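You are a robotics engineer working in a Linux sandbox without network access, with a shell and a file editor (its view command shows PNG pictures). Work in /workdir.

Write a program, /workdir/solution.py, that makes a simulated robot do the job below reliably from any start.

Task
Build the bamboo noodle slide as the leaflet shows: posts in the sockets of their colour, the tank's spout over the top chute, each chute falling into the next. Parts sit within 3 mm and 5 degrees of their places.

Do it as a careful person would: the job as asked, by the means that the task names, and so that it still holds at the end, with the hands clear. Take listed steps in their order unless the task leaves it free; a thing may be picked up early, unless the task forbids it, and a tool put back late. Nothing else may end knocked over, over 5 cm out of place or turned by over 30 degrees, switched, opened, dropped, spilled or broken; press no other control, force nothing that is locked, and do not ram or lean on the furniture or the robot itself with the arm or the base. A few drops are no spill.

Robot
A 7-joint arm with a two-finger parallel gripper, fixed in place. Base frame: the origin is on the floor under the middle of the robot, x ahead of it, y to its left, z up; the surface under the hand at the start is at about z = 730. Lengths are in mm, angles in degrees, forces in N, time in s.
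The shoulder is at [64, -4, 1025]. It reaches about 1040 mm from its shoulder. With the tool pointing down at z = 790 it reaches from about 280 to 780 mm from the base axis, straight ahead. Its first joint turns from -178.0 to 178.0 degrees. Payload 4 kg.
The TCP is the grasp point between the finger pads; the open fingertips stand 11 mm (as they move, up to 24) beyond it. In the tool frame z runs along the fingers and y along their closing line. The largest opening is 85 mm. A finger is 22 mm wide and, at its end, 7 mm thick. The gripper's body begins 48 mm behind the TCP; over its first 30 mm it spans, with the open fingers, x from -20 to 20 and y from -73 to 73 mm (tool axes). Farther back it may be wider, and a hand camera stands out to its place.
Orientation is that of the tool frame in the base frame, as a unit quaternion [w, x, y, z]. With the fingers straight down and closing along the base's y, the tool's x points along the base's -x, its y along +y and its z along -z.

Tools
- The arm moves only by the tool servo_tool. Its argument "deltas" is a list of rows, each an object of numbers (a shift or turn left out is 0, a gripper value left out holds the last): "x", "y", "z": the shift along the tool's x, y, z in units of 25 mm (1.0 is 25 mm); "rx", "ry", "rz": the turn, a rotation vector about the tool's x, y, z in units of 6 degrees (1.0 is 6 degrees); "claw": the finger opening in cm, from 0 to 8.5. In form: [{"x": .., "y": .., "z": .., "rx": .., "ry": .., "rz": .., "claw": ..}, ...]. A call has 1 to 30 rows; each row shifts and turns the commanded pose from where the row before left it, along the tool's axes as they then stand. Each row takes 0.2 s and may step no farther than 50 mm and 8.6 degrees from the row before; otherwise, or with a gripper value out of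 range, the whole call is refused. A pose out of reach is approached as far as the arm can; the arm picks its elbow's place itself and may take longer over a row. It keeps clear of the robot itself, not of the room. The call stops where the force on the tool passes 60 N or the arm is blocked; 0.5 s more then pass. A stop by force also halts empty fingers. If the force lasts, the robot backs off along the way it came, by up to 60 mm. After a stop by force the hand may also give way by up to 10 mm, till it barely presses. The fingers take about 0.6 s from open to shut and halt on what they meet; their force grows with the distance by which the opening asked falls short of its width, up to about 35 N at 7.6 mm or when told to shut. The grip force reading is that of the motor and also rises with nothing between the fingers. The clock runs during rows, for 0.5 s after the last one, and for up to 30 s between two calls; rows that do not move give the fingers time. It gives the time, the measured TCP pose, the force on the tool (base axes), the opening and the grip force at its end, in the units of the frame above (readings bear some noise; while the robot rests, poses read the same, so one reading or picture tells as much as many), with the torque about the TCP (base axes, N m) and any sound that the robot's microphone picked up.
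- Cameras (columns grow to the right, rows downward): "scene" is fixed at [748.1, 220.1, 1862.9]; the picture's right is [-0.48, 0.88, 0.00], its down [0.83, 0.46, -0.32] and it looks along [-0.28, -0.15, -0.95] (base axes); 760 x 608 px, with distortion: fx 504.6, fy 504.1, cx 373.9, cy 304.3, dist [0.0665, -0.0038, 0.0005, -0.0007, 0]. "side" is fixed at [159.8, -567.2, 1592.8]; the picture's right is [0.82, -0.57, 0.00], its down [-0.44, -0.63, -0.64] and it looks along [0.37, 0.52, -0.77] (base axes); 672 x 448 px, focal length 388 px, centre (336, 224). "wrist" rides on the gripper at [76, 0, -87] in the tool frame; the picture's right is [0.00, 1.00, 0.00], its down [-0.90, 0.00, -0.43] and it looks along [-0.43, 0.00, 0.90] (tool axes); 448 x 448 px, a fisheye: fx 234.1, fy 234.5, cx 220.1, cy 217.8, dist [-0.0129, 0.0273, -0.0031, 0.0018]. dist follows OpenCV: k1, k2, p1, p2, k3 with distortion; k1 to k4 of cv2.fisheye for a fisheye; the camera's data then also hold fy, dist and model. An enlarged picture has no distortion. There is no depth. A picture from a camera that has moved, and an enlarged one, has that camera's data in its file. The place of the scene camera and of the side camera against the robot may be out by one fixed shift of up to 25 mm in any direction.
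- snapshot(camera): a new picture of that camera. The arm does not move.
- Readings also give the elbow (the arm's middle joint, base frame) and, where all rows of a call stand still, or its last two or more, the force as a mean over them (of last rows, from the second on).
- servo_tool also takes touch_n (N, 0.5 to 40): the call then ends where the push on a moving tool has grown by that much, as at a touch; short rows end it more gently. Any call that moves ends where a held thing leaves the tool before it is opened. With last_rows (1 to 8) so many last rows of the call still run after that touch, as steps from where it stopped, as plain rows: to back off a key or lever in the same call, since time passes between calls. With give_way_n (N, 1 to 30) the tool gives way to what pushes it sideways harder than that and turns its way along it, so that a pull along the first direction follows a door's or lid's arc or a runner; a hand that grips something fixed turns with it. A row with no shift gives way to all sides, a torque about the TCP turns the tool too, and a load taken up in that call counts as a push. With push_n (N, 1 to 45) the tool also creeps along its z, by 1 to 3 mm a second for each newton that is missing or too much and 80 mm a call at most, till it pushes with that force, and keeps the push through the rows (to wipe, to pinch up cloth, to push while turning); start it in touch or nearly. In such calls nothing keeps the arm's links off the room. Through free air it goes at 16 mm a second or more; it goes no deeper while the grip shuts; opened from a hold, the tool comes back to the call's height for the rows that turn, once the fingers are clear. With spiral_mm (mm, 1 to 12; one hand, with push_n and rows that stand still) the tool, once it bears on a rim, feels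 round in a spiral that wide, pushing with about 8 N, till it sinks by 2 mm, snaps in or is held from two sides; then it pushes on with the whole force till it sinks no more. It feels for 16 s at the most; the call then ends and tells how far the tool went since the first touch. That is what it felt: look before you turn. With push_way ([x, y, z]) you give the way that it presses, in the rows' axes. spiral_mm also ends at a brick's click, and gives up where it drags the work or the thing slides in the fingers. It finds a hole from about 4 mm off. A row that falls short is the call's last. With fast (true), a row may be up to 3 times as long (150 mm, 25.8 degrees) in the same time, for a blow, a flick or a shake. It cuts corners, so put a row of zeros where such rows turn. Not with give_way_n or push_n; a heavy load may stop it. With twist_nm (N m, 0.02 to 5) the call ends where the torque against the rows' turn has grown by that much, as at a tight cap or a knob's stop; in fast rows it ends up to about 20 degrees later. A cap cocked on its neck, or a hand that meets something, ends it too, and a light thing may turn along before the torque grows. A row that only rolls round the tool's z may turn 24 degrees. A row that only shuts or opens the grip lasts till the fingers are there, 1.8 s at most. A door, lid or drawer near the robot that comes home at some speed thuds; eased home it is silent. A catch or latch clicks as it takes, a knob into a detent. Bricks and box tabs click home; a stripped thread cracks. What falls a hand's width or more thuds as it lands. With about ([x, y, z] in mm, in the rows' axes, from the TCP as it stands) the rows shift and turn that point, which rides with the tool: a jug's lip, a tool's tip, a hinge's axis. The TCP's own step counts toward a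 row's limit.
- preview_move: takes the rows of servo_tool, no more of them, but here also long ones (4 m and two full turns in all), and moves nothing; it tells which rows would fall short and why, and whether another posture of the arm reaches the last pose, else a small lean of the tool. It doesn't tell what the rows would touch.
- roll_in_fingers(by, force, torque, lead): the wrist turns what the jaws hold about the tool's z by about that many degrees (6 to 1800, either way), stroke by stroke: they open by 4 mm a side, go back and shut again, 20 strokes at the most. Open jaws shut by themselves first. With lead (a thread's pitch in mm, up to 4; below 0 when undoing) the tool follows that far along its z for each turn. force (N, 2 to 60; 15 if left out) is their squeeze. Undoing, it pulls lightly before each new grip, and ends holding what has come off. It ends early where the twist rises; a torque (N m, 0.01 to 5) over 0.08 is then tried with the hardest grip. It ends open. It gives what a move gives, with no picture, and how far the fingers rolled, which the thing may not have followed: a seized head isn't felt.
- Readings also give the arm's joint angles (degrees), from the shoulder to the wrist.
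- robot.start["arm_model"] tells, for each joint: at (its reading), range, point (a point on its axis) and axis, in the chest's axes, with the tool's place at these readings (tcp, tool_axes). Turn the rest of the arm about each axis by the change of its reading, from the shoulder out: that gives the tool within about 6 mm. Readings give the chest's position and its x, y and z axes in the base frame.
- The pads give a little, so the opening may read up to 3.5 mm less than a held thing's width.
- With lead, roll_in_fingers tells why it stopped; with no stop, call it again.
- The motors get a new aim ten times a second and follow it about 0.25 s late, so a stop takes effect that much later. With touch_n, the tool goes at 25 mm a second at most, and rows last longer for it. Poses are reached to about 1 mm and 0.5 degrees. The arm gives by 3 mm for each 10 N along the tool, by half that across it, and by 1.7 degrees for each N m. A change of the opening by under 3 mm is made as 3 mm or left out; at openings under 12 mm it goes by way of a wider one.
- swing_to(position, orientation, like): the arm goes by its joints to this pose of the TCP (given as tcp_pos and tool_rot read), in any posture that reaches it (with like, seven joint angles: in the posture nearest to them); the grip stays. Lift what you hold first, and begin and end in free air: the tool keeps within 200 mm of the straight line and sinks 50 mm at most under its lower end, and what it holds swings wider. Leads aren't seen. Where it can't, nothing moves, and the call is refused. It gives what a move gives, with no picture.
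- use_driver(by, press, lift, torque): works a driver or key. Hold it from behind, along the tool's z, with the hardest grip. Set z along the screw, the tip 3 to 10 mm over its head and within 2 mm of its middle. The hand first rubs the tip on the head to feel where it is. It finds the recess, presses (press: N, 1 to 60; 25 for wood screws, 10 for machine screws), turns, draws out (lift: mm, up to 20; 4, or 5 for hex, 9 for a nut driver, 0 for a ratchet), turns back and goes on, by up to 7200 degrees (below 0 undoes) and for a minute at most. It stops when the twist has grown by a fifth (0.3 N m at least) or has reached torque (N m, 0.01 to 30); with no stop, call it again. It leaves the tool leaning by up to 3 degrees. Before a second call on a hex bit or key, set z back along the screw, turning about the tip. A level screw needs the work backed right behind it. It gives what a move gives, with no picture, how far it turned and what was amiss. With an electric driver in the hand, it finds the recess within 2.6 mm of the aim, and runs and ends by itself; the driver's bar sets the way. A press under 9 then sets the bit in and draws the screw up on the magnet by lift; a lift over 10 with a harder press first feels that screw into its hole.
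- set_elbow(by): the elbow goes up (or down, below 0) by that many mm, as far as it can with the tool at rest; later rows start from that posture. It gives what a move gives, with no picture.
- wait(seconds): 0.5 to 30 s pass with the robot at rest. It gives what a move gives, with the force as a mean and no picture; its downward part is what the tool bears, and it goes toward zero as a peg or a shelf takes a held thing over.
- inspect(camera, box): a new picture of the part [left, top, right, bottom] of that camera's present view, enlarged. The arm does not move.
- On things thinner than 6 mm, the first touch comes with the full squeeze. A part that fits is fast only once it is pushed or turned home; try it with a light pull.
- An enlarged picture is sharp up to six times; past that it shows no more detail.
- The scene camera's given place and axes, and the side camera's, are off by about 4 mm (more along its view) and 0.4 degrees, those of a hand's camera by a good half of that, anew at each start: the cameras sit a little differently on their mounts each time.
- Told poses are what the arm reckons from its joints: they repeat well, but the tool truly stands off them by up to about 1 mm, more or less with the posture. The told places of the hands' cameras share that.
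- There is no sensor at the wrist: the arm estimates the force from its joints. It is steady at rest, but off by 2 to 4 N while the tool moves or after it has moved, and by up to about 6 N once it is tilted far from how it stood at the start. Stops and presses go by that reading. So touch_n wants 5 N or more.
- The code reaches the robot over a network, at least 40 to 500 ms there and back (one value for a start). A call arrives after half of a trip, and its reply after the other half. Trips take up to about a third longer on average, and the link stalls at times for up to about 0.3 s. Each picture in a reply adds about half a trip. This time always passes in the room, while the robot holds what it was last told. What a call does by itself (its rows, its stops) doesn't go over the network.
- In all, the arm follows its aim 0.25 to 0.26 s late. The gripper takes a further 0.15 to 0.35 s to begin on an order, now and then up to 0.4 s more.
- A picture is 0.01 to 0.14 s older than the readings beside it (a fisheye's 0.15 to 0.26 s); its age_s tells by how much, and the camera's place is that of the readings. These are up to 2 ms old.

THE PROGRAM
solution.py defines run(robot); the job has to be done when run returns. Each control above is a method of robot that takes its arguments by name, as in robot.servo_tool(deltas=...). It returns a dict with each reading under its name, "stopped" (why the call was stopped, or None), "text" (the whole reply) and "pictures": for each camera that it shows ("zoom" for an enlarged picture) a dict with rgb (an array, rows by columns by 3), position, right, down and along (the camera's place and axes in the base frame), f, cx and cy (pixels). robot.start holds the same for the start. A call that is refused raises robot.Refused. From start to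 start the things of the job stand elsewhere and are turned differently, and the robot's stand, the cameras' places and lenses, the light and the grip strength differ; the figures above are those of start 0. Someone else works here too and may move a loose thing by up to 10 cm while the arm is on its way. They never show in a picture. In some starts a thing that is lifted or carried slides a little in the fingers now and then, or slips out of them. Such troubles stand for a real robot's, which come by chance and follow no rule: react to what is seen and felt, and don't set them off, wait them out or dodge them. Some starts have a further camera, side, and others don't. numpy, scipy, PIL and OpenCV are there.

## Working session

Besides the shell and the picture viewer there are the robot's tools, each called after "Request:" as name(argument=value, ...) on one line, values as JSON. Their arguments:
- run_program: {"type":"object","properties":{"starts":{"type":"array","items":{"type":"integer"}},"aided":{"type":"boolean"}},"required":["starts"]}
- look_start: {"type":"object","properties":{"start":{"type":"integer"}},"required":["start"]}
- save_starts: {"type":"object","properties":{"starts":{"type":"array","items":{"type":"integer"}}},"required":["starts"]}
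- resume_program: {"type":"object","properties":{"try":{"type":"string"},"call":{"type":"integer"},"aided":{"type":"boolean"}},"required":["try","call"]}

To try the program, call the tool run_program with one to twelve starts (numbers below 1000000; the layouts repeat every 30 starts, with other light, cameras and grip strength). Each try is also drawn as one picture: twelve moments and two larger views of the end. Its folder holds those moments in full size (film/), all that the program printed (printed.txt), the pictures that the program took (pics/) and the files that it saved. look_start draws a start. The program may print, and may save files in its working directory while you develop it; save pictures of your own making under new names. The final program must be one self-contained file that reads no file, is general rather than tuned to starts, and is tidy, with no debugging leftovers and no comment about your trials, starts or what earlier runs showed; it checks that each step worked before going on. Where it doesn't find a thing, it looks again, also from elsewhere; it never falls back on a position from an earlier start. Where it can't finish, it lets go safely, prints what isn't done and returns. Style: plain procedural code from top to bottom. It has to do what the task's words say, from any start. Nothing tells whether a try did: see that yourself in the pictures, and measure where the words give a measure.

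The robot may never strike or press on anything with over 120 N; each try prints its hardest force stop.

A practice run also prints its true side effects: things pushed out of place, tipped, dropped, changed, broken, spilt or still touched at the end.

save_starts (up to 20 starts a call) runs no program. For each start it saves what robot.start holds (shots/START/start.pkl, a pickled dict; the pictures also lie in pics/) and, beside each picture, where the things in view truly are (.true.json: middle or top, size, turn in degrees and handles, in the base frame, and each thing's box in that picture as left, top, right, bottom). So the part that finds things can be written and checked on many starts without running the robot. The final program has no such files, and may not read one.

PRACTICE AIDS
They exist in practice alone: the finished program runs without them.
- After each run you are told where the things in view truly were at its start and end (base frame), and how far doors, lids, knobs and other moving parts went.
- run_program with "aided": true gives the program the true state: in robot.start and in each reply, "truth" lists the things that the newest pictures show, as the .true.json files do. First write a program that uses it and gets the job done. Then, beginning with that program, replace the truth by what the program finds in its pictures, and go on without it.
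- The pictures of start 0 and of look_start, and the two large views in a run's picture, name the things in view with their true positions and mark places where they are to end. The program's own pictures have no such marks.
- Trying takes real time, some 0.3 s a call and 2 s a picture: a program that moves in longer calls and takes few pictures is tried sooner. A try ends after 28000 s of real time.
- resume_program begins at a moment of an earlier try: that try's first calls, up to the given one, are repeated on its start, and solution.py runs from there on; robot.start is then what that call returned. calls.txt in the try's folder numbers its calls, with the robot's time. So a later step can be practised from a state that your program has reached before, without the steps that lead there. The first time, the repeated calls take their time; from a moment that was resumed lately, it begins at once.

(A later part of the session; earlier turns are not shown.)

```bash
cd /workdir; cat src/f_plan.py
```

```text
# ---------------------------------------------------------------- planning grasps and paths

APPROACH = 60  # the hand comes to a grasp, and leaves it, this far along its fingers
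SPARE = 13  # the fingers open this much wider than the thing
LIFT, NUDGE = 35, 40
ROOM, CEILING = 30, 1290  # the clearance wanted for a swing of the arm, and the most height for it
EASY, HARD, DETOUR, RETRY = 5, 12, 3, 2  # costs of jobs
YAWS = range(-180, 180, 15)
# Pitches of the hand on a thing: for one that stands, to stand up one that lies, and to move or turn that.
LEANS = (0, 12, -12, 24, -24, 36, -36, 48, -48)
STEEP = (45, -45, 60, -60, 75, -75)
FLAT = (90, -90, 105, -105, 120, -120, 135, -135)
# How deep each kind goes into, or over, what takes it.
DEPTH = {"cup": 5, "tub": 5, "sieve": 28, "chute": PEG, "tank": PEG, "lid": 7, "flag": 24, **dict.fromkeys(POSTS, 17.5)}


@lru_cache(None)
def grasps(kind):
    """The ways to hold a kind of thing, best first.

    Each has a cost, a width, the tool's pose on the thing, and a hinge: the frame on the thing with
    y along the closing line and x along the axis round which it may roll between the pads.
    A rough grasp only serves to move the thing about the table.
    """
    options = []

    def add(base, width, spins=(0,), rolls=(0,), pitches=LEANS, on_tool=(0, 0, 0), cost=0.0, axis=-90, rough=False):
        for spin, roll, pitch in product(spins, rolls, pitches):
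            square = base @ turn("z", spin) @ turn("x", roll)
            options.append(SimpleNamespace(
                cost=cost + abs(pitch + 3) / 8 + abs(roll) / 3, width=width, hinge=square @ turn("y", axis), rough=rough,
                pose=square @ turn("y", pitch) @ DOWN @ inv(shift(*on_tool))))

    if kind in POSTS:
        shoulder, shallow = POSTS[kind][0], (0, 0, fingertip(30) - 5.5)
        add(shift(z=max(shoulder - 12, 44)), 30, pitches=LEANS[:7])
        add(shift(z=min(shoulder - 12, shoulder / 2 + 25)), 30, pitches=STEEP, on_tool=shallow, cost=3)
        for height in np.linspace(20, shoulder - 20, 1 + shoulder // 45):
            add(shift(z=height), 30, pitches=FLAT, on_tool=shallow, cost=abs(height - shoulder / 2) / 20, rough=True)
    elif kind == "cup":
        add(shift(z=36), 54)
        add(shift(z=36), 54, pitches=STEEP, on_tool=(0, 0, 5), cost=1)
        add(shift(z=20), 51, pitches=FLAT, on_tool=(0, 0, 12), rough=True)
    elif kind == "tub":
        add(shift(0, 47.5, 42), 5, (0, 180), pitches=LEANS[:5], axis=0)
    elif kind == "sieve":  # only by the flange: a deeper pinch squeezes it out
        add(shift(0, 45.5, 27.3), 10, (0, 180), pitches=(0,), on_tool=(0, 0, fingertip(10)), axis=0)
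    elif kind == "chute":
        for x in 0, -25, 25:
            add(CHUTE_RIM @ shift(x), 46, (0, 180), (0, 10, -10), on_tool=(0, 0, -3), cost=abs(x) / 12, axis=0)
            for roll, pitch in product((25, -25, 35, -35, 45, -45), LEANS[:5]):  # by one wall, on a chord of the pipe
                inner, depth = 19.5 * np.cos(np.radians(roll)), 19.5 * np.sin(np.radians(abs(roll)))
                on_tool = 0, np.sign(roll) * (23.2 + inner) / 2, fingertip(8) - depth + abs(pitch) / 5
                add(CHUTE_RIM @ shift(x), 23.2 - inner, (0, 180), (roll,), (pitch,), on_tool, abs(x) / 12, axis=0, rough=True)
        add(shift(-50, 0, 10), 34, (90, -90), pitches=STEEP[2:] + FLAT, on_tool=(0, 0, fingertip(34) - 5.5), rough=True)
    elif kind == "tank":
        off_spout = [spin + side for spin in (0, 15, -15, 30, -30, 45, -45) for side in (0, 180)]
        add(shift(z=46), 54, off_spout)
        add(shift(z=48), 54, range(0, 360, 15), pitches=STEEP, on_tool=(0, 0, 10), cost=2)
        add(shift(z=20), 54, off_spout, pitches=FLAT, on_tool=(0, 0, 12), rough=True)
    elif kind == "lid":
        for pitch in LEANS[:7]:
            add(shift(z=14.5 + abs(pitch) / 4), 17.5, pitches=(pitch,), on_tool=(0, 0, fingertip(17.5) - abs(pitch) / 12))
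    elif kind == "flag":  # by a corner of the pads, between the socket and the cloth, square to the table when it lies
        fine = [(45, -pitch) for pitch in (35, 40, 45, 50, 55, 60, 75, 90)]
        rough = [*product((45,), (45, 60, 75, 90)), *product((25,), FLAT[2:]), (178.6, 90), (178.6, -90)]
        for spin, (height, pitch) in product((82, -82), fine + rough):
            side = np.sign(pitch)
            corner = 11 * side * np.sign(90.5 - abs(pitch)), 0, fingertip(12)
            add(shift(z=height), 12, (spin + 90 + 90 * side,), pitches=(pitch,), rough=(height, pitch) in rough,
                on_tool=apply(turn("y", -pitch - 180), np.array([4.5 * side, 0, 0])) + corner,
                cost=abs(height - 45) / 10 - abs(pitch) / 8)
    elif kind == "flag tip":  # beside the cloth, or down to its top edge
        for spin, pitch in product(range(0, 360, 15), (0, 6, -6, 12, -12)):
            over_cloth = 20 < spin % 180 < 160
            add(shift(z=155 + abs(pitch) / 10 if over_cloth else 149), 12, (spin,), pitches=(pitch,),
                on_tool=(0, 0, fingertip(12)), cost=2 * over_cloth)
    options.sort(key=lambda option: option.cost)
    if kind == "flag tip":
        return options
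    aloft = shift(z=2 * TABLE)
    points = apply(aloft, model(kind).cloud)
    return [option for option in options if box_distance(points, aloft @ option.pose, hand_boxes(option.width + SPARE)) > 1.5]


def obstacles(cell, without=None):
    return np.vstack([apply(part.pose, model(part.kind).cloud) for part in cell.things if part is not without])


def box_distance(points, pose, boxes):
    """How near the points and the table come to boxes that ride on the pose; 40 mm at the most."""
    local = apply(inv(pose), points)
    local = local[((local > boxes[:, 0].min(0) - 40) & (local < boxes[:, 1].max(0) + 40)).all(1), None]
    outside = np.maximum(boxes[:, 0] - local, local - boxes[:, 1])
    distances = norm(outside.clip(0), axis=2) + outside.max(2).clip(None, 0)
    return min(distances.min(initial=40), pose[2, 3] + (boxes * pose[2, :3]).min(1).sum(1).min() - TABLE + 4)


def clearance(points, tool, gap, sweep=0):
    """How near the points come to the hand, swept back along its fingers, and to the forearm."""
    boxes = hand_boxes(gap)
    boxes[:, 0, 2] -= sweep
    j1, j2 = joints_at(tool)[:2]
    elbow = (shift(*SHOULDER) @ turn("z", j1) @ turn("y", j2) @ shift(z=UPPER_ARM))[:3, 3]
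    wrist = tool[:3, 3] - HAND * tool[:3, 2]
    high = points[points[:, 2] > min(wrist[2], elbow[2]) - 100] - wrist
    off_forearm = high - (high @ unit(elbow - wrist)).clip(0, FOREARM)[:, None] * unit(elbow - wrist)
    return min(box_distance(points, tool, boxes), norm(off_forearm, axis=1).min(initial=100) - 55)


def best_stand(points, part_pose, grasp, yaws, rise):
    """The best tool pose for a grasp on a thing that may be taken as turned by any of the yaws, with its cost."""
    options = []
    for yaw, cost in yaws.items():
        tool = part_pose @ turn("z", yaw) @ grasp.pose
        room = tool[2, 2] < 0.1 and min(map(joint_room, (tool, shift(z=rise) @ tool, tool @ shift(z=-APPROACH))))
        if room > 0:
            options.append((cost + max(0, 12 - room) / 3 + abs(joints_at(tool)[5]) / 150, yaw, tool))
    best = np.inf, None
    for cost, _, tool in sorted(options, key=lambda option: option[:2]):
        if cost < best[0]:
            gap = grasp.width + SPARE
            clear = min(clearance(points, tool, gap, APPROACH), clearance(points, shift(z=rise) @ tool, grasp.width))
            if clear > 1.5 and cost + max(0, 30 / clear - 2) < best[0]:
                best = cost + max(0, 30 / clear - 2), tool
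    return best


def yaws_for(kind, pose):
    """The turns about its own axis with which a part may be handled, and what each costs."""
    if kind == "flag" and pose[2, 2] > 0.9:  # it can be turned once it stands in its socket
        return {yaw: abs(yaw) / 90 for yaw in YAWS}
    return dict.fromkeys(YAWS if kind in ROUND else (0,), 0)


def covered(points, kind, pose):
    """Whether something is in the way of lifting a part from this pose."""
    return any(model(kind).tree.query(apply(inv(shift(z=DEPTH[kind] + rise) @ pose), points), distance_upper_bound=2)[0].min() < 2
               for rise in (10, 25, 40))


def takes(cell, part, rough):
    """Each grasp, with the cost and the tool's pose for taking the part where it is. What was tried there costs more."""
    points = obstacles(cell, part)
    tried = [inv(part.pose) @ tool for tool in cell.tried if norm(tool[:3, 3] - middle(part)) < model(part.kind).radius + 20]
    for grasp in [] if covered(points, part.kind, part.pose) else grasps(part.kind):
        if rough or not grasp.rough:
            yaws = {yaw: sum(RETRY * (max(apart(tool, turn("z", yaw) @ grasp.pose)) < 20) for tool in tried)
                    for yaw in (YAWS if part.kind in ROUND else (0,))}
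            yield grasp, *best_stand(points, part.pose, grasp, yaws, LIFT)


def plan(cell, part, goal, options=None):
    """The best grasp that serves both to take the part and to set it at the goal; its cost is endless if there is none."""
    points, rise = obstacles(cell, part), DEPTH[part.kind] + LIFT
    best = SimpleNamespace(cost=np.inf)
    for grasp, cost, take in [] if covered(points, part.kind, goal) else options or takes(cell, part, False):
        if grasp.cost >= best.cost:
            break
        if grasp.cost + cost < best.cost:
            cost += grasp.cost + best_stand(points, goal, grasp, yaws_for(part.kind, goal), rise)[0]
            if cost < best.cost:
                best = SimpleNamespace(cost=cost, part=part, grasp=grasp, take=take, goal=goal)
    return best


def free_places(cell, part, rest):
    """Poses in which the part could lie on the table among the others, those near and easy to reach first."""
    shape, others = model(part.kind), cKDTree(obstacles(cell, part)[:, :2])
    lying = resting(part.kind, shift(*-apply(rest, shape.middle)) @ rest)
    yaws = (0,) if part.kind in ROUND and abs(rest[2, 2]) > 0.9 else range(0, 360, 30)
    places = []
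    for x, y, yaw in product(range(300, 750, 60), range(-540, 650, 60), yaws):
        pose = shift(x, y) @ turn("z", yaw) @ lying
        outline_xy = apply(pose, shape.cloud[::10])[:, :2]
        room, inside = others.query(outline_xy)[0].min(), -beyond_table(cell, outline_xy)
        if room > 15 and inside > 0:
            way = norm(middle(part)[:2] - [x, y])
            places.append((abs(np.hypot(x - SHOULDER[0], y) - 520) + way / 4 - min(room, 130) - 3 * min(room, inside, 45), pose))
    return [pose for _, pose in sorted(places, key=lambda place: place[0])]


def plan_aside(cell, part, goal=None, may_lie=True):
    """The best job that moves the part to a free place, from which the goal, if any, is to be had.

    A fallen part is stood up, or else laid on its side where it can be stood up next.
    """
    start, best = part.pose, SimpleNamespace(cost=np.inf)
    options = [option for option in takes(cell, part, True) if option[1] < np.inf]
    standing = max(rests(part.kind, False), key=lambda rest: rest[2, :3] @ start[2, :3])
    sides = [rest for rest in rests(part.kind, True) if abs(rest[2, 2]) < 0.5 < 1 - start[2, 2] and part.kind != "flag"]
    for rest in [standing] + sorted(sides, key=lambda rest: -rest[2, :3] @ start[2, :3]) * may_lie:
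        if not options or best.cost < np.inf:
            break
        least = min(grasp.cost + cost for grasp, cost, _ in options)
        for count, pose in enumerate(free_places(cell, part, rest)[:120 if rest is standing and may_lie else 24]):
            job = plan(cell, part, pose, options)
            if job.cost < best.cost and goal is not None:
                part.pose = pose
                job.cost += (plan(cell, part, goal) if rest is standing else plan_aside(cell, part, goal, False)).cost
                part.pose = start
            best = min(best, job, key=lambda option: option.cost)
            if best.cost < least + EASY + count * (0.25 if rest is standing and may_lie else 4):
                break
    return best


def plan_step(cell, kind, goal):
    """The next job toward a goal: straight there if that is easy, else by way of the table or past a neighbour."""
    loose = loose_parts(cell)
    parts = [part for part in loose if part.kind == kind]
    if not parts:
        raise RuntimeError(f"no {kind} is to be seen")
    best = min((plan(cell, part, goal) for part in parts), key=lambda job: job.cost)
    for part, other in product(parts, loose):
        if best.cost > HARD and other is not part and norm(middle(other) - middle(part)) < 200:
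            cell.things = [each for each in cell.things if each is not other]
            later = plan(cell, part, goal).cost + DETOUR
            cell.things.append(other)
            if later < best.cost:
                job = plan_aside(cell, other)
                job.cost += later
                best = min(best, job, key=lambda option: option.cost)
    for part in parts:
        if best.cost > HARD + DETOUR:
            job = plan_aside(cell, part, goal)
            job.cost += DETOUR
            best = min(best, job, key=lambda option: option.cost)
    return best


def plan_nudge(cell, part):
    """The start and the end of the push with shut fingers that leaves a hemmed-in part the most room, if any does."""
    points, own = obstacles(cell, part), apply(part.pose, model(part.kind).cloud)
    floor, top = own[:, 2].min(), own[:, 2].max()
    around = cKDTree(points[points[:, 2] > floor + 3])
    best = around.query(own[::5])[0].min() + 8, None
    for aside, heading, height in product((0, 0.4, -0.4), range(0, 360, 30), (4, BOARD_TOP + 3)):
        ahead = shift(*middle(part)[:2], floor + height) @ turn("z", heading) @ shift(y=aside * model(part.kind).radius)
        rooms = [around.query(own[::5] + ahead[:3, 0] * length)[0].min() for length in np.linspace(10, NUDGE, 4)]
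        for spin in range(0, 360, 90) if rooms[-1] > best[0] and min(rooms) > 3 and floor + height < top - 5 else ():
            line = [ahead @ shift(x, 0, fingertip(0)) @ turn("z", spin) @ DOWN for x in range(-150, 60, 3)]
            touch = next((k for k, tool in enumerate(line) if clearance(own, tool, 0, APPROACH) < 3), 0)
            poses = line[touch - 1:touch + 1 + NUDGE // 3]
            if touch and all(joint_room(tool) > 3 and clearance(points, tool, 0, APPROACH) > 2 for tool in poses):
                best = rooms[-1] + 5, (poses[0], poses[-1])
                break
    return best[1]


def plan_twist(cell, flag, degrees):
    """A grasp on the standing flag's tip with which it can be turned by as much of the angle as possible."""
    points = obstacles(cell, flag)
    for stroke in sorted({np.clip(degrees, -most, most) for most in (90, 70, 50, 30)}, key=abs, reverse=True):
        for grasp in grasps("flag tip"):
            poses = [flag.pose @ turn("z", share * stroke) @ grasp.pose for share in np.linspace(0, 1, 7)]
            if (min(map(joint_room, poses)) > 8 and abs(joints_at(poses[0])[5] - joints_at(poses[-1])[5]) < 150
                    and all(clearance(points, pose, grasp.width + SPARE, APPROACH) > 6 for pose in poses)):
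                return grasp, stroke
    raise RuntimeError("the flag can't be turned")


def room_at(cell, points, tool):
    """The clearance of the hand and its load at a pose; below zero where the arm can't get there."""
    room = clearance(points, tool, cell.gap) if joint_room(tool) > -3 else -50
    if not cell.held:
        return room
    shape = model(cell.held.kind)
    to_load = box_distance(points, tool @ cell.grip, np.array([[shape.low, shape.high]]))
    if to_load < 15:
        to_load = max(to_load, shape.tree.query(apply(inv(tool @ cell.grip), points), distance_upper_bound=20)[0].min() - 5)
    return min(room, to_load)


def leg_clearance(cell, points, leg):
    least = np.inf
    for tool in [leg(0)] + steps(leg, 25):
        least = min(least, room_at(cell, points, tool))
        if least < -5:
            break
    return least


def raised(tool, height):
    """The pose as near to a height as the arm can lift it, drawn toward the shoulder as far as reach demands."""
    inward = unit(np.r_[SHOULDER[:2] - (tool[:2, 3] - HAND * tool[:2, 2]), 0])
    poses = (shift(*inward * pull) @ shift(z=rise) @ tool
             for rise in np.linspace(height - tool[2, 3], 0, 8) for pull in range(0, 200, 10))
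    return next((pose for pose in poses if joint_room(pose) > 0 and abs(joints_at(pose) - joints_at(tool)).max() < 180), tool)


def way_up(cell, points, tool, height):
    """Poses from the tool's pose up to a height, with a step aside first where that is clearer, and whether they are clear."""
    wanted, best = min(12, room_at(cell, points, tool) - 1), (-np.inf, None)
    for x, y in [(0, 0)] + [(30 * np.cos(a), 30 * np.sin(a)) for a in np.radians(np.arange(0, 360, 45))]:
        poses = [tool, shift(x, y) @ tool, raised(shift(x, y) @ tool, height)]
        clear = min(leg_clearance(cell, points, straight(a, b)) for a, b in zip(poses, poses[1:]))
        best = max(best, (clear, poses), key=lambda option: option[0])
        if clear >= wanted:
            break
    return best[1], best[0] >= min(wanted, 2)


def free_height(cell, points, tool):
    """The least height to which the tool has to rise to have room all round."""
    heights = np.arange(tool[2, 3], CEILING, 15)
    return next((height for height in heights if room_at(cell, points, raised(tool, height)) >= ROOM), tool[2, 3])


def route(cell, goal):
    """The lowest clear way to a pose: the poses up, the poses to swing through, and the poses down.

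    A load is kept low, in case it slips. The empty hand goes over all loose things, in case one has been moved.
    """
    points, ends, best = obstacles(cell, cell.held), (cell.aim, goal), (0,)
    tops = [apply(part.pose, model(part.kind).cloud)[:, 2].max() for part in loose_parts(cell)]
    floors = [max(free_height(cell, points, pose), 0 if cell.held else max(tops, default=0) + 60) for pose in ends]
    for height, outward in product(np.arange(min(floors), CEILING, 30), (0, -80, 80, -160, 160) if cell.held else (0,)):
        heights = np.maximum(floors, height)
        first, last = map(raised, ends, heights)
        halfway = by_joints(first, last)(0.5)
        detour = shift(*unit(halfway[:2, 3]) * outward) @ halfway
        across = [first, detour, last] if outward and beyond_table(cell, detour[None, :2, 3]) < -40 else [first, last]
        clear = min(leg_clearance(cell, points, by_joints(a, b)) for a, b in zip(across, across[1:]))
        if clear > best[0]:
            (up, clear_up), (down, clear_down) = (way_up(cell, points, *end) for end in zip(ends, heights))
            if clear_up and clear_down:
                best = clear, up, across[1:], down[-2::-1]
        if best[0] >= ROOM:
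            break
    if best[0] == 0:
        raise RuntimeError("there is no clear way for the arm")
    return best[1:]
```

```bash
cd /workdir; python - <<'P'
from PIL import Image
ns=[982,987,990,1001,1006,1009,1011,1018,1020,1029,1043,1138]
W=400
im=Image.new('RGB',(W*4,W*3))
for i,n in enumerate(ns):
    im.paste(Image.open(f'runs/024_start40/pics/{n}_zoom.png').convert('RGB').resize((W,W)),((i%4)*W,(i//4)*W))
im.save('/tmp/m.png')
P
```

```text
(no output)
```

View /tmp/m.png

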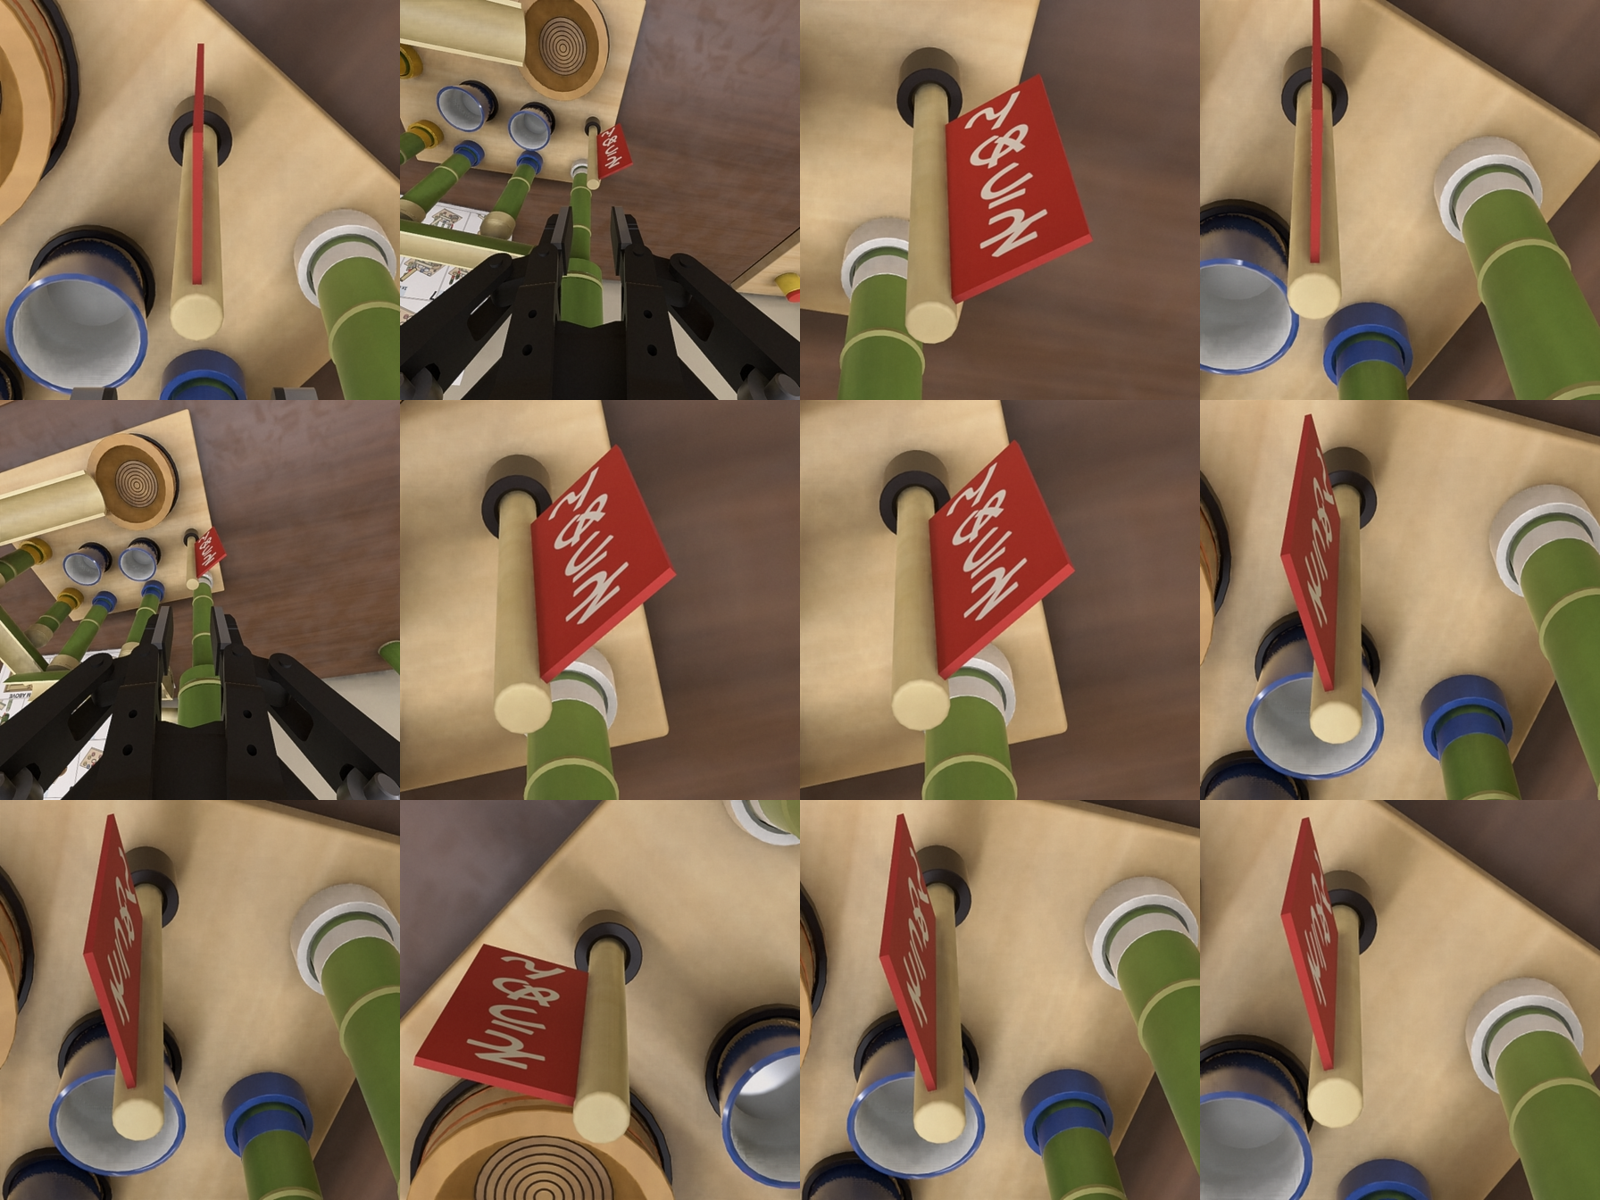

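```bash
cd /workdir; cat src/g_look.py; grep -n -i -A12 '"flag"' src/b_models.py | head -60; grep -n "THERE\|SLID\|IN_SOCKET" src/[a-e]_*.py
```

```text
# ---------------------------------------------------------------- going and looking

SURVEY = [(azimuth, 430) for azimuth in (-60, -32, -2, 30, 62)] + [(azimuth, 690) for azimuth in (48, 25, 3, -19, -41)]
SURVEY_HEIGHT = 520
THERE = 0.18  # the least score of a thing that hasn't moved
SLID = 6  # a shift in the fingers, in mm or degrees, that calls for a new plan


def check_grip(cell):
    if cell.held and cell.gap < cell.grasp.width / 2:
        part, cell.held = cell.held, None
        cell.things = [other for other in cell.things if other is not part]
        raise RuntimeError(f"the {part.kind} has slipped out")


def check_arrival(cell, arrived):
    if not arrived:
        pause(cell, 1)
        check_grip(cell)
        raise RuntimeError("the hand met something")


def go(cell, pose, step=40):
    """Move straight through free air."""
    if max(apart(cell.aim, pose)) > 0.2:
        check_arrival(cell, move(cell, pose, step))


def cross(cell, pose):
    """Go by the joints, in pieces short enough for the arm to swing."""
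    leg, pieces = by_joints(cell.aim, pose), 1 + int(abs(joints_at(pose) - joints_at(cell.aim))[:3].max() / 55)
    for share in np.arange(1, pieces + 1) / pieces:
        try:
            check_arrival(cell, swing(cell, leg(share)))
        except cell.robot.Refused:
            check_arrival(cell, follow(cell, steps(by_joints(cell.aim, leg(share)), 40)))


def look(cell, points=None):
    """A view of the hand camera, enlarged about the points or else as wide as it goes."""
    pause(cell)
    check_grip(cell)
    if cell.held:
        cell.held.pose = cell.tool @ cell.grip
    lens, centre, half = cell.robot.start["pictures"]["wrist"], np.full(2, 224), 160
    if points is not None:
        local = apply(inv(cell.tool @ CAMERA), points)
        pixels = unit(local[:, :2]) * np.arctan2(norm(local[:, :2], axis=1), local[:, 2])[:, None] * lens["f"]
        pixels = np.clip(pixels + [lens["cx"], lens["cy"]], [60, 45], [388, 330])
        half = np.clip(np.ptp(pixels, axis=0).max() / 2 + 15, 45, 140)
        centre = np.clip((pixels.min(0) + pixels.max(0)) / 2, np.array([50, 35]) + half, 398 - half)
    box = np.r_[centre - half, centre + half].round().astype(int).tolist()
    return as_view(cell.robot.inspect(camera="wrist", box=box)["pictures"]["zoom"], cell.tool, cell.gap)


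def points_of(part):
    return apply(part.pose, model(part.kind).cloud[::3])


def on_table(part):
    return points_of(part)[:, 2].min() < TABLE + 3


def refit(cell, part, views, doubt=6.0):
    """Fit a thing that rests on the table or on other things."""
    spins = 1e-4 if part.kind in ROUND and abs(part.pose[2, 2]) > 0.9 else 1
    starts = [part.pose]
    if on_table(part):
        if part.kind in ("cup", "tank") and abs(part.pose[2, 2]) > 0.9:  # its outline is much the same upside down
            starts.append(resting(part.kind, part.pose @ turn("x", 180)))
            return fit_from(cell, part, views, [(pose, ON_TABLE * [1, 1, 1, 1, 1, spins]) for pose in starts])
        return fit(cell, part, views, ON_TABLE * [1, 1, 1, 1, 1, spins], doubt=doubt)
    if part.kind == "flag":  # it has play in its socket
        starts += [part.pose @ turn("z", way) @ turn("y", 3) @ turn("z", spin - way)
                   for way in range(0, 360, 60) for spin in (0, 12, -12)]
    return fit_from(cell, part, views, [(pose, (3, 3, 1, 2, 2, 3 * spins)) for pose in starts])


def sight_held(cell):
    """Look at the part in the fingers, where it may have slid along the pads, swung or rolled.

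    Gives the view, and the larger of the distance and the angle by which the part has shifted.
    """
    part, hinge = cell.held, cell.grasp.hinge
    points = apply(cell.tool @ cell.grip, model(part.kind).cloud)
    view = look(cell, np.vstack([points, points - [0, 0, 15]]))
    square = cell.tool @ inv(cell.grasp.pose) @ hinge
    slip = inv(square) @ part.pose @ hinge
    pitch, _, roll = Rotation.from_matrix(slip[:3, :3]).as_euler("YZX", degrees=True)
    down = unit(-square[2, :3] * [1, 0, 1])

    def slid(drop, aside, swung):
        place = slip[:3, 3] * [1, 0, 1] + drop * down + aside * np.cross(down, [0, 1, 0])
        return square @ shift(*place) @ turn("y", pitch + swung) @ turn("x", roll) @ inv(hinge)

    starts = [(slid(*way), (4, 0.6, 4, 5, 4, 0.2)) for way in product((0, 12, 24, 36), (0, -12, 12), (0, -15, 15, -30, 30))]
    fit_from(cell, part, [view], [(slid(0, 0, 0), (1.2, 0.6, 1.2, 1.5, 1.2, 0.2))] + starts, hinge)
    if part.score < THERE:
        part.pose = slid(0, 0, 0)
    cell.grip = inv(cell.tool) @ part.pose
    return view, max(apart(slid(0, 0, 0) @ hinge, part.pose @ hinge))


def unseen(part):
    return part.score < THERE and part.edges > 30


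def check_around(cell, view, place):
    """Make sure that the loose parts near a place are where they were."""
    for part in loose_parts(cell):
        if part is not cell.held and norm((points_of(part) - place)[:, :2], axis=1).min() < 180:
            before = part.pose
            refit(cell, part, [view])
            part.pose = before
            if unseen(part):
                raise RuntimeError(f"the {part.kind} isn't where it was")


def travel(cell, goal, check=True):
    """Go to a pose, up, across and down unless it is near, with a look at what stands there before going down.

    Tells whether it got there: it stays up if its load has shifted in the fingers.
    """
    distance, degrees = apart(cell.aim, goal)
    down = [goal]
    if distance > 130 or degrees > 25 or leg_clearance(cell, obstacles(cell, cell.held), straight(cell.aim, goal)) < 5:
        up, across, down = route(cell, goal)
        for pose in up:
            go(cell, pose)
        for pose in across:
            cross(cell, pose)
        if check:
            if cell.held and sight_held(cell)[1] > SLID:
                return False
            check_around(cell, look(cell), goal[:3, 3])
    for pose in down:
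        go(cell, pose)
    return True


def calibrate(cell, far_views):
    """Find how the camera sits on its mount, from far views of the board and near ones with the hand turned round."""
    centre, views = middle(cell.board), list(far_views)
    azimuth = angle(centre[1], centre[0] - SHOULDER[0])
    for height, rolls in (280, (-120, 0, 120)), (110, (120, 0, -120)):
        for roll in rolls:
            pose = shift(*centre[:2], TABLE + BOARD_TOP + height) @ turn("z", azimuth + 180 + roll) @ DOWN
            leg = by_joints(cell.aim, pose)
            if leg_clearance(cell, obstacles(cell), leg) > 25 and apart(cell.aim, pose)[0] < 250:
                cross(cell, pose)
            elif joint_room(pose) > 0 and clearance(obstacles(cell), pose, cell.gap) > 25:
                travel(cell, pose, False)
            else:
                continue
            views.append(look(cell, apply(cell.board.pose, model("board").cloud)))
    for doubt in 8, 3:
        fit(cell, cell.board, views, doubt=doubt, mount_spread=np.array([3, 3, 3, 0.4, 0.4, 0.4]))


def rise(cell, height):
    for pose in way_up(cell, obstacles(cell), cell.aim, height)[0] if cell.things else [raised(cell.aim, height)]:
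        go(cell, pose)


def survey_views(cell, spots):
    """Views straight down on the table from high above everything."""
    poses = [looking_down(*spot, SURVEY_HEIGHT) for spot in spots]
    rise(cell, max(poses[0][2, 3], cell.aim[2, 3]))
    set_gap(cell, 85)
    views = []
    for pose in poses:
        cross(cell, pose)
        views.append(look(cell, apply(pose @ CAMERA, np.array([[-250, -250, 520], [250, 250, 520]]))))
    return views


def misfit(part, seat):
    """How far a part is from its seat, as a share of what is allowed. Heights are seen less well than places."""
    offset = inv(seat) @ part.pose
    centre = IN_SOCKET if part.kind == "flag" else model(part.kind).middle * [0, 0, 1]
    tilt = angle(norm(offset[:2, 2]), offset[2, 2]) if part.kind in ROUND else apart(seat, part.pose)[1]
    most = 1.8 if part.kind == "tub" else 4.5  # a tub with one side on its ring leans but little
    return max(norm((apply(offset, centre) - centre) / [3, 3, 4]), tilt / most)


def fit_on_seat(cell, part, seat, views):
    yaws, spin = ((0,), 1e-3) if part.kind in ROUND else ((0, *range(-170, 180, 20)), 3)
    return fit_from(cell, part, views, [(seat @ turn("z", yaw), (3, 3, 1, 2, 2, spin)) for yaw in yaws])


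def missing_kinds(cell):
    missing = ["board", "leaflet"] + [step.kind for step in STEPS]
    for part in cell.things:
        missing.remove(part.kind)
    return missing


def search_missing(cell, views):
    """Search for what is missing: on the table, then on the free seats, then askew on other things."""
    search(cell, missing_kinds(cell), views, fallen=cell.table is not None)
    search(cell, missing_kinds(cell), views, 15, True)
    for step in [STEPS[number] for number in open_steps(cell)]:
        if step.kind in missing_kinds(cell) and all(placed(cell, below) for below in step.on):
            part = thing(step.kind, cell.board.pose @ step.pose)
            seen = fit_on_seat(cell, part, part.pose, views) > FOUND and part.edges > 80
            if seen and all(norm(middle(other) - middle(part)) > 20 for other in cell.things if other.kind == step.kind):
                cell.things.append(part)
    for level in 8, BOARD_TOP + 5, BOARD_TOP + 25:
        search(cell, [kind for kind in missing_kinds(cell) if kind in DEPTH], views, 8, True, level)


def check_built(cell, views):
    """Count parts that are seen to be off their seats, and all that rests on them, as loose again."""
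    for number, step in enumerate(STEPS):
        part, seat = placed(cell, number), cell.board.pose @ step.pose
        if not part:
            continue
        part.pose = seat
        if part.kind in ROUND and any(number in STEPS[other.step].on for other in cell.things if other.step):
            continue  # what it carries tells more about it
        fit_on_seat(cell, part, seat, views)
        if part.edges < 80 or part.score > THERE and misfit(part, seat) < 1.5:
            part.pose = seat
            if all(placed(cell, below) for below in step.on):
                continue
        elif part.score < THERE:
            cell.things = [other for other in cell.things if other is not part]
        part.step = None


def find_board(cell, views):
    """Make sure of the board's place; what is built goes with it."""
    if cell.board and refit(cell, cell.board, views) > FOUND:
        return True
    known, cell.things = [part for part in cell.things if part is not cell.board], []
    lost, first = search(cell, ["board"], views, 1), not cell.board
    cell.board = cell.board if lost else cell.things[0]
    cell.things = known + [cell.board] * bool(cell.board)
    if first and not lost:
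        calibrate(cell, views)
    return not lost


def survey(cell):
    """Look the whole table over: keep what is still where it was, and search for the rest."""
    views, found = [], False
    for spots in SURVEY, [(azimuth + 11, radius + 50) for azimuth, radius in SURVEY]:
        views += survey_views(cell, spots)
        found = find_board(cell, views)
        if found:
            cell.things = [part for part in cell.things if part is cell.board or part.step is not None or refit(cell, part, views) > FOUND]
            search_missing(cell, views)
            known = len(cell.things)
            check_built(cell, views)
            if len(cell.things) < known:
                search_missing(cell, views)
            if not missing_kinds(cell):
                break
    if not found:
        raise RuntimeError("the board isn't to be seen")
    if cell.table is None:  # the table reaches at least as far as the things on it
        cell.table = ConvexHull(obstacles(cell)[:, :2]).equations


96:    if kind == "flag":
97-        pole = [(0, 0, "pale"), (4.8, 0, "pale"), (6, 1.2, "pale"), (6, 160, "pale"), (0, 160)]
98-        return lathe(pole, sectors=16) + block((5, -1, 54), (40.3, 1, 155), "red")
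99-    sheet = block((0, -210, 0), (1, 210, 312), "white", turn("y", 28.5))
100-    return sheet + block((2, -210, 0), (185, 210, 1), "china")  # the leaflet, leaning back over its foot
101-
102-
103-def features(rgb):
104-    """Brightness and two hues on a log scale, so that steps in them don't depend on the light."""
105-    mix = np.array([[0.2, 0.2, 0.2], [1, -1, 0], [0.4, 0.4, -0.8]], np.float32)
106-    return np.log(np.asarray(rgb, np.float32) + 12) @ mix.T
107-
108-
--
196:    add("flag", shift(*FLAG_SOCKET) @ turn("z", -90))
197-    return listed
198-
199-
200-STEPS = leaflet_steps()
201-
202-
203-def placed(cell, number):
204-    return next((part for part in cell.things if part.step == number), None)
205-
206-
207-def loose_parts(cell):
208-    return [part for part in cell.things if part.step is None and part.kind not in ("board", "leaflet")]
src/b_models.py:15:IN_SOCKET = np.array([0, 0, 12.0])  # the point of the flag's pole that stays in place as it leans
```

```bash
cd /workdir; cat src/c_arm.py; cat src/d_vision.py
```

```text
# ---------------------------------------------------------------- the arm

SHOULDER = np.array([60.0, 0.0, 1024.8])
UPPER_ARM, FOREARM, HAND = 420.7, 314.3, 309.4
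# Joints 1, 2 and 4 to 7; joint 3 stays at zero, with the elbow up.
JOINT_LOW = np.array([-120, -60, 14, -150, 12, -170])
JOINT_HIGH = np.array([120, 110, 141, 150, 113, 170])
DOWN = turn("y", 180)
CAMERA = shift(76, 0, -87) @ turn("y", -25.47) @ turn("z", 90)


def tool_at(joints):
    j1, j2, j4, j5, j6, j7 = joints
    return (shift(*SHOULDER) @ turn("z", j1) @ turn("y", j2) @ shift(z=UPPER_ARM) @ turn("y", j4)
            @ shift(z=FOREARM) @ turn("z", -j5) @ turn("y", j6) @ turn("z", 180 - j7) @ shift(z=HAND))


def joints_at(tool):
    """The joint angles for a tool pose, with the arm stretched where it is out of reach."""
    wrist = tool[:3, 3] - HAND * tool[:3, 2] - SHOULDER
    bend = np.arccos(np.clip((wrist @ wrist - UPPER_ARM ** 2 - FOREARM ** 2) / (2 * UPPER_ARM * FOREARM), -1, 1))
    j1, j4 = angle(wrist[1], wrist[0]), np.degrees(bend)
    j2 = angle(norm(wrist[:2]), wrist[2]) - angle(FOREARM * np.sin(bend), UPPER_ARM + FOREARM * np.cos(bend))
    rest = (turn("z", j1) @ turn("y", j2 + j4)).T[:3, :3] @ tool[:3, :3]
    return np.array([j1, j2, j4, angle(-rest[1, 2], rest[0, 2]), angle(norm(rest[:2, 2]), rest[2, 2]),
                     angle(rest[2, 1], rest[2, 0])])


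def joint_room(tool):
    """Degrees left to the nearest joint limit; below zero where the pose can't be had."""
    joints = joints_at(tool)
    return min((joints - JOINT_LOW).min(), (JOINT_HIGH - joints).min())


def note(cell, reply):
    """Keep the readings of a reply."""
    w, x, y, z = reply["tool_rot"]
    cell.tool = shift(*reply["tcp_pos"])
    cell.tool[:3, :3] = Rotation.from_quat([x, y, z, w]).as_matrix()
    cell.gap = reply["finger_gap"]
    return reply


def pause(cell, seconds=0.5):
    """Let the arm come to rest, and go on from where it stands."""
    note(cell, cell.robot.wait(seconds=seconds))
    cell.aim = cell.tool


def set_gap(cell, gap):
    note(cell, cell.robot.servo_tool(deltas=[{"claw": float(np.clip(gap, 0, 85)) / 10}]))


def straight(start, end):
    """A leg of a path: the tool pose as a function of the share done."""
    vector = to_vector(inv(start) @ end)
    return lambda share: start @ from_vector(share * vector)


def by_joints(start, end):
    first, last = joints_at(start), joints_at(end)
    return lambda share: tool_at(first + share * (last - first))


def steps(leg, step):
    """Poses along a leg, at most a step apart, with half steps at the ends."""
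    shares = np.linspace(0, 1, 13)
    poses = [leg(share) for share in shares]
    spans = [apart(a, b) for a, b in zip(poses, poses[1:])]
    done = np.cumsum([0] + [max(length / step, degrees / 7.5, 1e-6) for length, degrees in spans])
    marks = np.cumsum([0.5] + [1] * int(done[-1]) + [0.5])
    return [leg(share) for share in np.interp(marks / marks[-1] * done[-1], done, shares)]


def follow(cell, poses, **options):
    """Send the tool through the poses. Tells whether it got to the last without a stop."""
    for first in range(0, len(poses), 30):
        path = [cell.aim] + poses[first:first + 30]
        vectors = [to_vector(inv(a) @ b) / [25, 25, 25, 6, 6, 6] for a, b in zip(path, path[1:])]
        rows = [dict(zip(("x", "y", "z", "rx", "ry", "rz"), vector.tolist())) for vector in vectors]
        if note(cell, cell.robot.servo_tool(deltas=rows, **options))["stopped"]:
            cell.aim = cell.tool
            return False
        cell.aim = path[-1]
    return True


def move(cell, pose, step=40, **options):
    return follow(cell, steps(straight(cell.aim, pose), step), **options)


def swing(cell, pose):
    """Go to a pose by the joints, which also brings the elbow upright. Tells whether it got there without a stop."""
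    x, y, z, w = Rotation.from_matrix(pose[:3, :3]).as_quat().tolist()
    like = np.insert(joints_at(pose), 2, 0).tolist()
    stopped = note(cell, cell.robot.swing_to(position=pose[:3, 3].tolist(), orientation=[w, x, y, z], like=like))["stopped"]
    cell.aim = cell.tool if stopped else pose
    return not stopped


def looking_down(azimuth, radius, height):
    """The tool pose that holds the camera at this place round the shoulder, looking straight down."""
    camera = shift(*SHOULDER[:2], TABLE + height) @ turn("z", azimuth) @ shift(radius) @ turn("x", 180) @ turn("z", 90)
    return camera @ inv(CAMERA)


# ---------------------------------------------------------------- fitting the models to pictures

ON_TABLE = np.array([20, 20, 0.01, 0.001, 0.001, 20])  # how freely a thing at rest may shift and turn
STEP = 1.5  # px to either side of an edge at which its colours are read


def thing(kind, pose):
    return SimpleNamespace(kind=kind, pose=pose, step=None, score=0.0, edges=0)


def middle(part):
    return apply(part.pose, model(part.kind).middle)


def as_view(picture, tool, gap):
    told = shift(*picture["position"])
    left, _, right = np.linalg.svd(np.c_[picture["right"], picture["down"], picture["along"]])
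    told[:3, :3] = left @ right
    return SimpleNamespace(image=features(cv2.GaussianBlur(picture["rgb"].astype(np.float32), (0, 0), 0.6)),
                           told=told, f=picture["f"], centre=np.array([picture["cx"], picture["cy"]]) - 0.5,
                           fingers=surface(finger_faces(gap, tool)))


def project(view, local):
    return local[..., :2] / np.maximum(local[..., 2:], 1) * view.f + view.centre


def in_picture(view, pixels, margin=0):
    return ((pixels > margin) & (pixels < np.array(view.image.shape[1::-1]) - 1 - margin)).all(-1)


def sample(image, pixels):
    return cv2.remap(image, pixels.astype(np.float32), None, cv2.INTER_LINEAR, borderMode=cv2.BORDER_REPLICATE)


def cast(view, eye, shapes, pixels):
    """What the pixels should show, given (surface, pose) pairs: depth, colour and the pair's number."""
    low, high = pixels.min(0), pixels.max(0)
    found = []
    for number, (shape, pose) in enumerate(shapes):
        local = inv(eye) @ pose
        quads, normals = apply(local, shape.quads), shape.normals @ local[:3, :3].T
        offsets, flat = (quads[:, 0] * normals).sum(1), project(view, quads)
        keep = (offsets < 0) & (quads[..., 2].min(1) > 5) & (flat.min(1) < high).all(1) & (flat.max(1) > low).all(1)
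        light = 0.7 + 0.3 * shape.normals[keep] @ pose[2, :3]
        found.append((flat[keep], normals[keep], offsets[keep], shape.colours[keep] * light[:, None],
                      np.full(keep.sum(), number)))
    flat, normals, offsets, colours, numbers = map(np.concatenate, zip(*found))
    (left, top), (right, bottom), (u, v) = flat.min(1).T, flat.max(1).T, pixels.T[..., None]
    ray, face = np.nonzero((u >= left) & (u <= right) & (v >= top) & (v <= bottom))
    corners = flat[face] - pixels[ray, None]
    after = np.roll(corners, -1, 1)
    inside = (corners[..., 0] * after[..., 1] - corners[..., 1] * after[..., 0] < 1e-6).all(1)
    ray, face = ray[inside], face[inside]
    reach = offsets[face] / (((pixels[ray] - view.centre) / view.f * normals[face, :2]).sum(1) + normals[face, 2])
    order = np.argsort(-reach)
    ray, face = ray[order], face[order]
    depth, colour, number = np.full(len(pixels), 1e4), np.tile(COLOURS["table"], (len(pixels), 1)), np.full(len(pixels), -1)
    depth[ray], colour[ray], number[ray] = reach[order], colours[face], numbers[face]
    return depth, colour, number


def outline(cell, part, view):
    """The part's edges that the view should show: points, normals in the picture and colour steps."""
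    shape, eye = model(part.kind), view.told @ cell.mount
    local = inv(eye) @ part.pose
    points, normals = apply(local, shape.points), shape.normals @ local[:3, :3].T
    facing = (normals[shape.sides] * points[:, None]).sum(2) < 0
    keep = facing.any(1) & (shape.crisp | ~facing.all(1)) & (points[:, 2] > 20) & in_picture(view, project(view, points), 4)
    if keep.sum() < 4:
        return None
    points, pixels = points[keep], project(view, points[keep])
    run = unit(project(view, points + 0.1 * shape.tangents[keep] @ local[:3, :3].T) - pixels)
    across = np.c_[run[:, 1], -run[:, 0]]
    shapes, way = [(view.fingers, np.eye(4)), (shape, part.pose)], unit(middle(part) - eye[:3, 3])
    for other in cell.things:
        offset = middle(other) - eye[:3, 3]
        if other is not part and norm(np.cross(offset, way)) < model(other.kind).radius + 1.5 * shape.radius:
            shapes.append((model(other.kind), other.pose))
    depth, colour, number = cast(view, eye, shapes, np.vstack([pixels + STEP * across, pixels - STEP * across, pixels]))
    depth, colour, number = depth.reshape(3, -1), features(colour).reshape(3, -1, 3), number.reshape(3, -1)
    change = colour[0] - colour[1]
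    keep = (depth[2] > points[:, 2] - 2) & (number != 0).all(0) & (number[:2] == 1).any(0) & (norm(change, axis=1) > 0.1)
    if keep.sum() < 4:
        return None
    return SimpleNamespace(points=apply(eye, points[keep]), pixels=pixels[keep], across=across[keep], change=change[keep])


def match(view, edges, reach):
    """Look across each edge for its colour step: how many px off it lies, and how like it is."""
    offsets = np.arange(-np.ceil(reach) - STEP - 0.5, np.ceil(reach) + STEP + 0.6, 0.5)
    colours = sample(view.image, edges.pixels[:, None] + offsets[:, None] * edges.across[:, None])
    lag = int(4 * STEP)
    change, offsets = colours[:, lag:] - colours[:, :-lag], offsets[:-lag] + STEP
    size = norm(edges.change, axis=1)[:, None]
    response = (change * edges.change[:, None]).sum(2) / size
    likeness = np.clip(response / (0.4 * size + 0.04), 0, 1) * np.clip(2.5 * response / (norm(change, axis=2) + 1e-6) - 1, 0, 1)
    before, here, after = response[:, :-2], response[:, 1:-1], response[:, 2:]
    likeness = likeness[:, 1:-1] * (here >= before) * (here > after)
    peak = offsets[1:-1] + 0.25 * np.clip((before - after) / np.minimum(before - 2 * here + after, -1e-6), -1, 1)
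    best = np.arange(len(size)), np.argmax(likeness * (1 + here / size).clip(1, 2) * np.exp(-0.5 * (peak / reach) ** 2), 1)
    return peak[best], likeness[best]


def sensitivity(view, eye, points, across, frame):
    """How many px each edge point moves across its edge for shifts and turns in the frame."""
    local = apply(inv(eye), points)
    slope = np.c_[across, -(across * local[:, :2]).sum(1) / local[:, 2]] * view.f / local[:, 2:]
    slope = slope @ eye[:3, :3].T @ frame[:3, :3]
    return np.c_[slope, np.radians(np.cross(apply(inv(frame), points), slope))]


def fit(cell, part, views, spread=ON_TABLE, frame=None, doubt=6.0, mount_spread=np.full(6, 1e-4)):
    """Move the part's model onto its edges in the views, from up to about doubt mm off.

    The spreads say how freely the part, in the frame, and the camera on its mount may shift and
    turn. The part's score becomes the share of its edges that are found where they should be.
    """
    if frame is None:
        frame = shift(*middle(part))
    stiffness, total = 1 / np.r_[spread, mount_spread] ** 2, np.zeros(12)
    for narrowing in (1, 0.6, 0.3, 0.1, 0):
        seen = []
        for view in views:
            edges, eye = outline(cell, part, view), view.told @ cell.mount
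            if edges:
                scale = view.f / norm(edges.points - eye[:3, 3], axis=1).mean()
                reach = np.hypot(1.5, 0.5 * scale) + narrowing * doubt * scale
                slopes = [sensitivity(view, eye, edges.points, edges.across, axes) for axes in (frame, eye)]
                seen.append((*match(view, edges, reach), np.c_[slopes[0], -slopes[1]], np.full(len(edges.points), reach)))
        if not seen:
            part.score = part.edges = 0
            return 0
        offsets, likeness, slopes, reach = map(np.concatenate, zip(*seen))
        change = np.zeros(12)
        for softness in (0.8, 0.6, 0.4, 0.3, 0.3, 0.3):
            weights = likeness / (1 + ((offsets - slopes @ change) / (softness * reach)) ** 2) / reach ** 2
            change = np.linalg.solve(slopes.T * weights @ slopes + np.diag(stiffness),
                                     slopes.T * weights @ offsets - stiffness * total)
        total += change
        part.pose = frame @ from_vector(change[:6]) @ inv(frame) @ part.pose
        cell.mount = cell.mount @ from_vector(change[6:])
    found = likeness * np.exp(-0.5 * ((offsets - slopes @ change) / (0.87 * reach)) ** 2)
    part.edges, part.score = len(found), found.sum() / (len(found) + 10)
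    return part.score


def fit_from(cell, part, views, starts, pivot=np.eye(4)):
    """Fit from each of several poses, given with their spreads in a frame on the part.

    The first pose is the likeliest, so another has to be seen well and to beat it clearly.
    """
    fits = []
    for part.pose, spread in starts:
        for doubt in min(8, 2.5 * max(spread[:3])), 2:
            fit(cell, part, views, np.array(spread), part.pose @ pivot, doubt)
        if not fits or part.score > 0.35 + 8 / (part.edges + 1):
            fits.append((part.score * part.edges / (part.edges + 30) - 0.1 * bool(fits), part.pose, part.score, part.edges))
        if fits[0][2] > 0.5 and max(apart(starts[0][0], fits[0][1])) < 3:
            break
    _, part.pose, part.score, part.edges = max(fits, key=lambda option: option[0])
    return part.score
```

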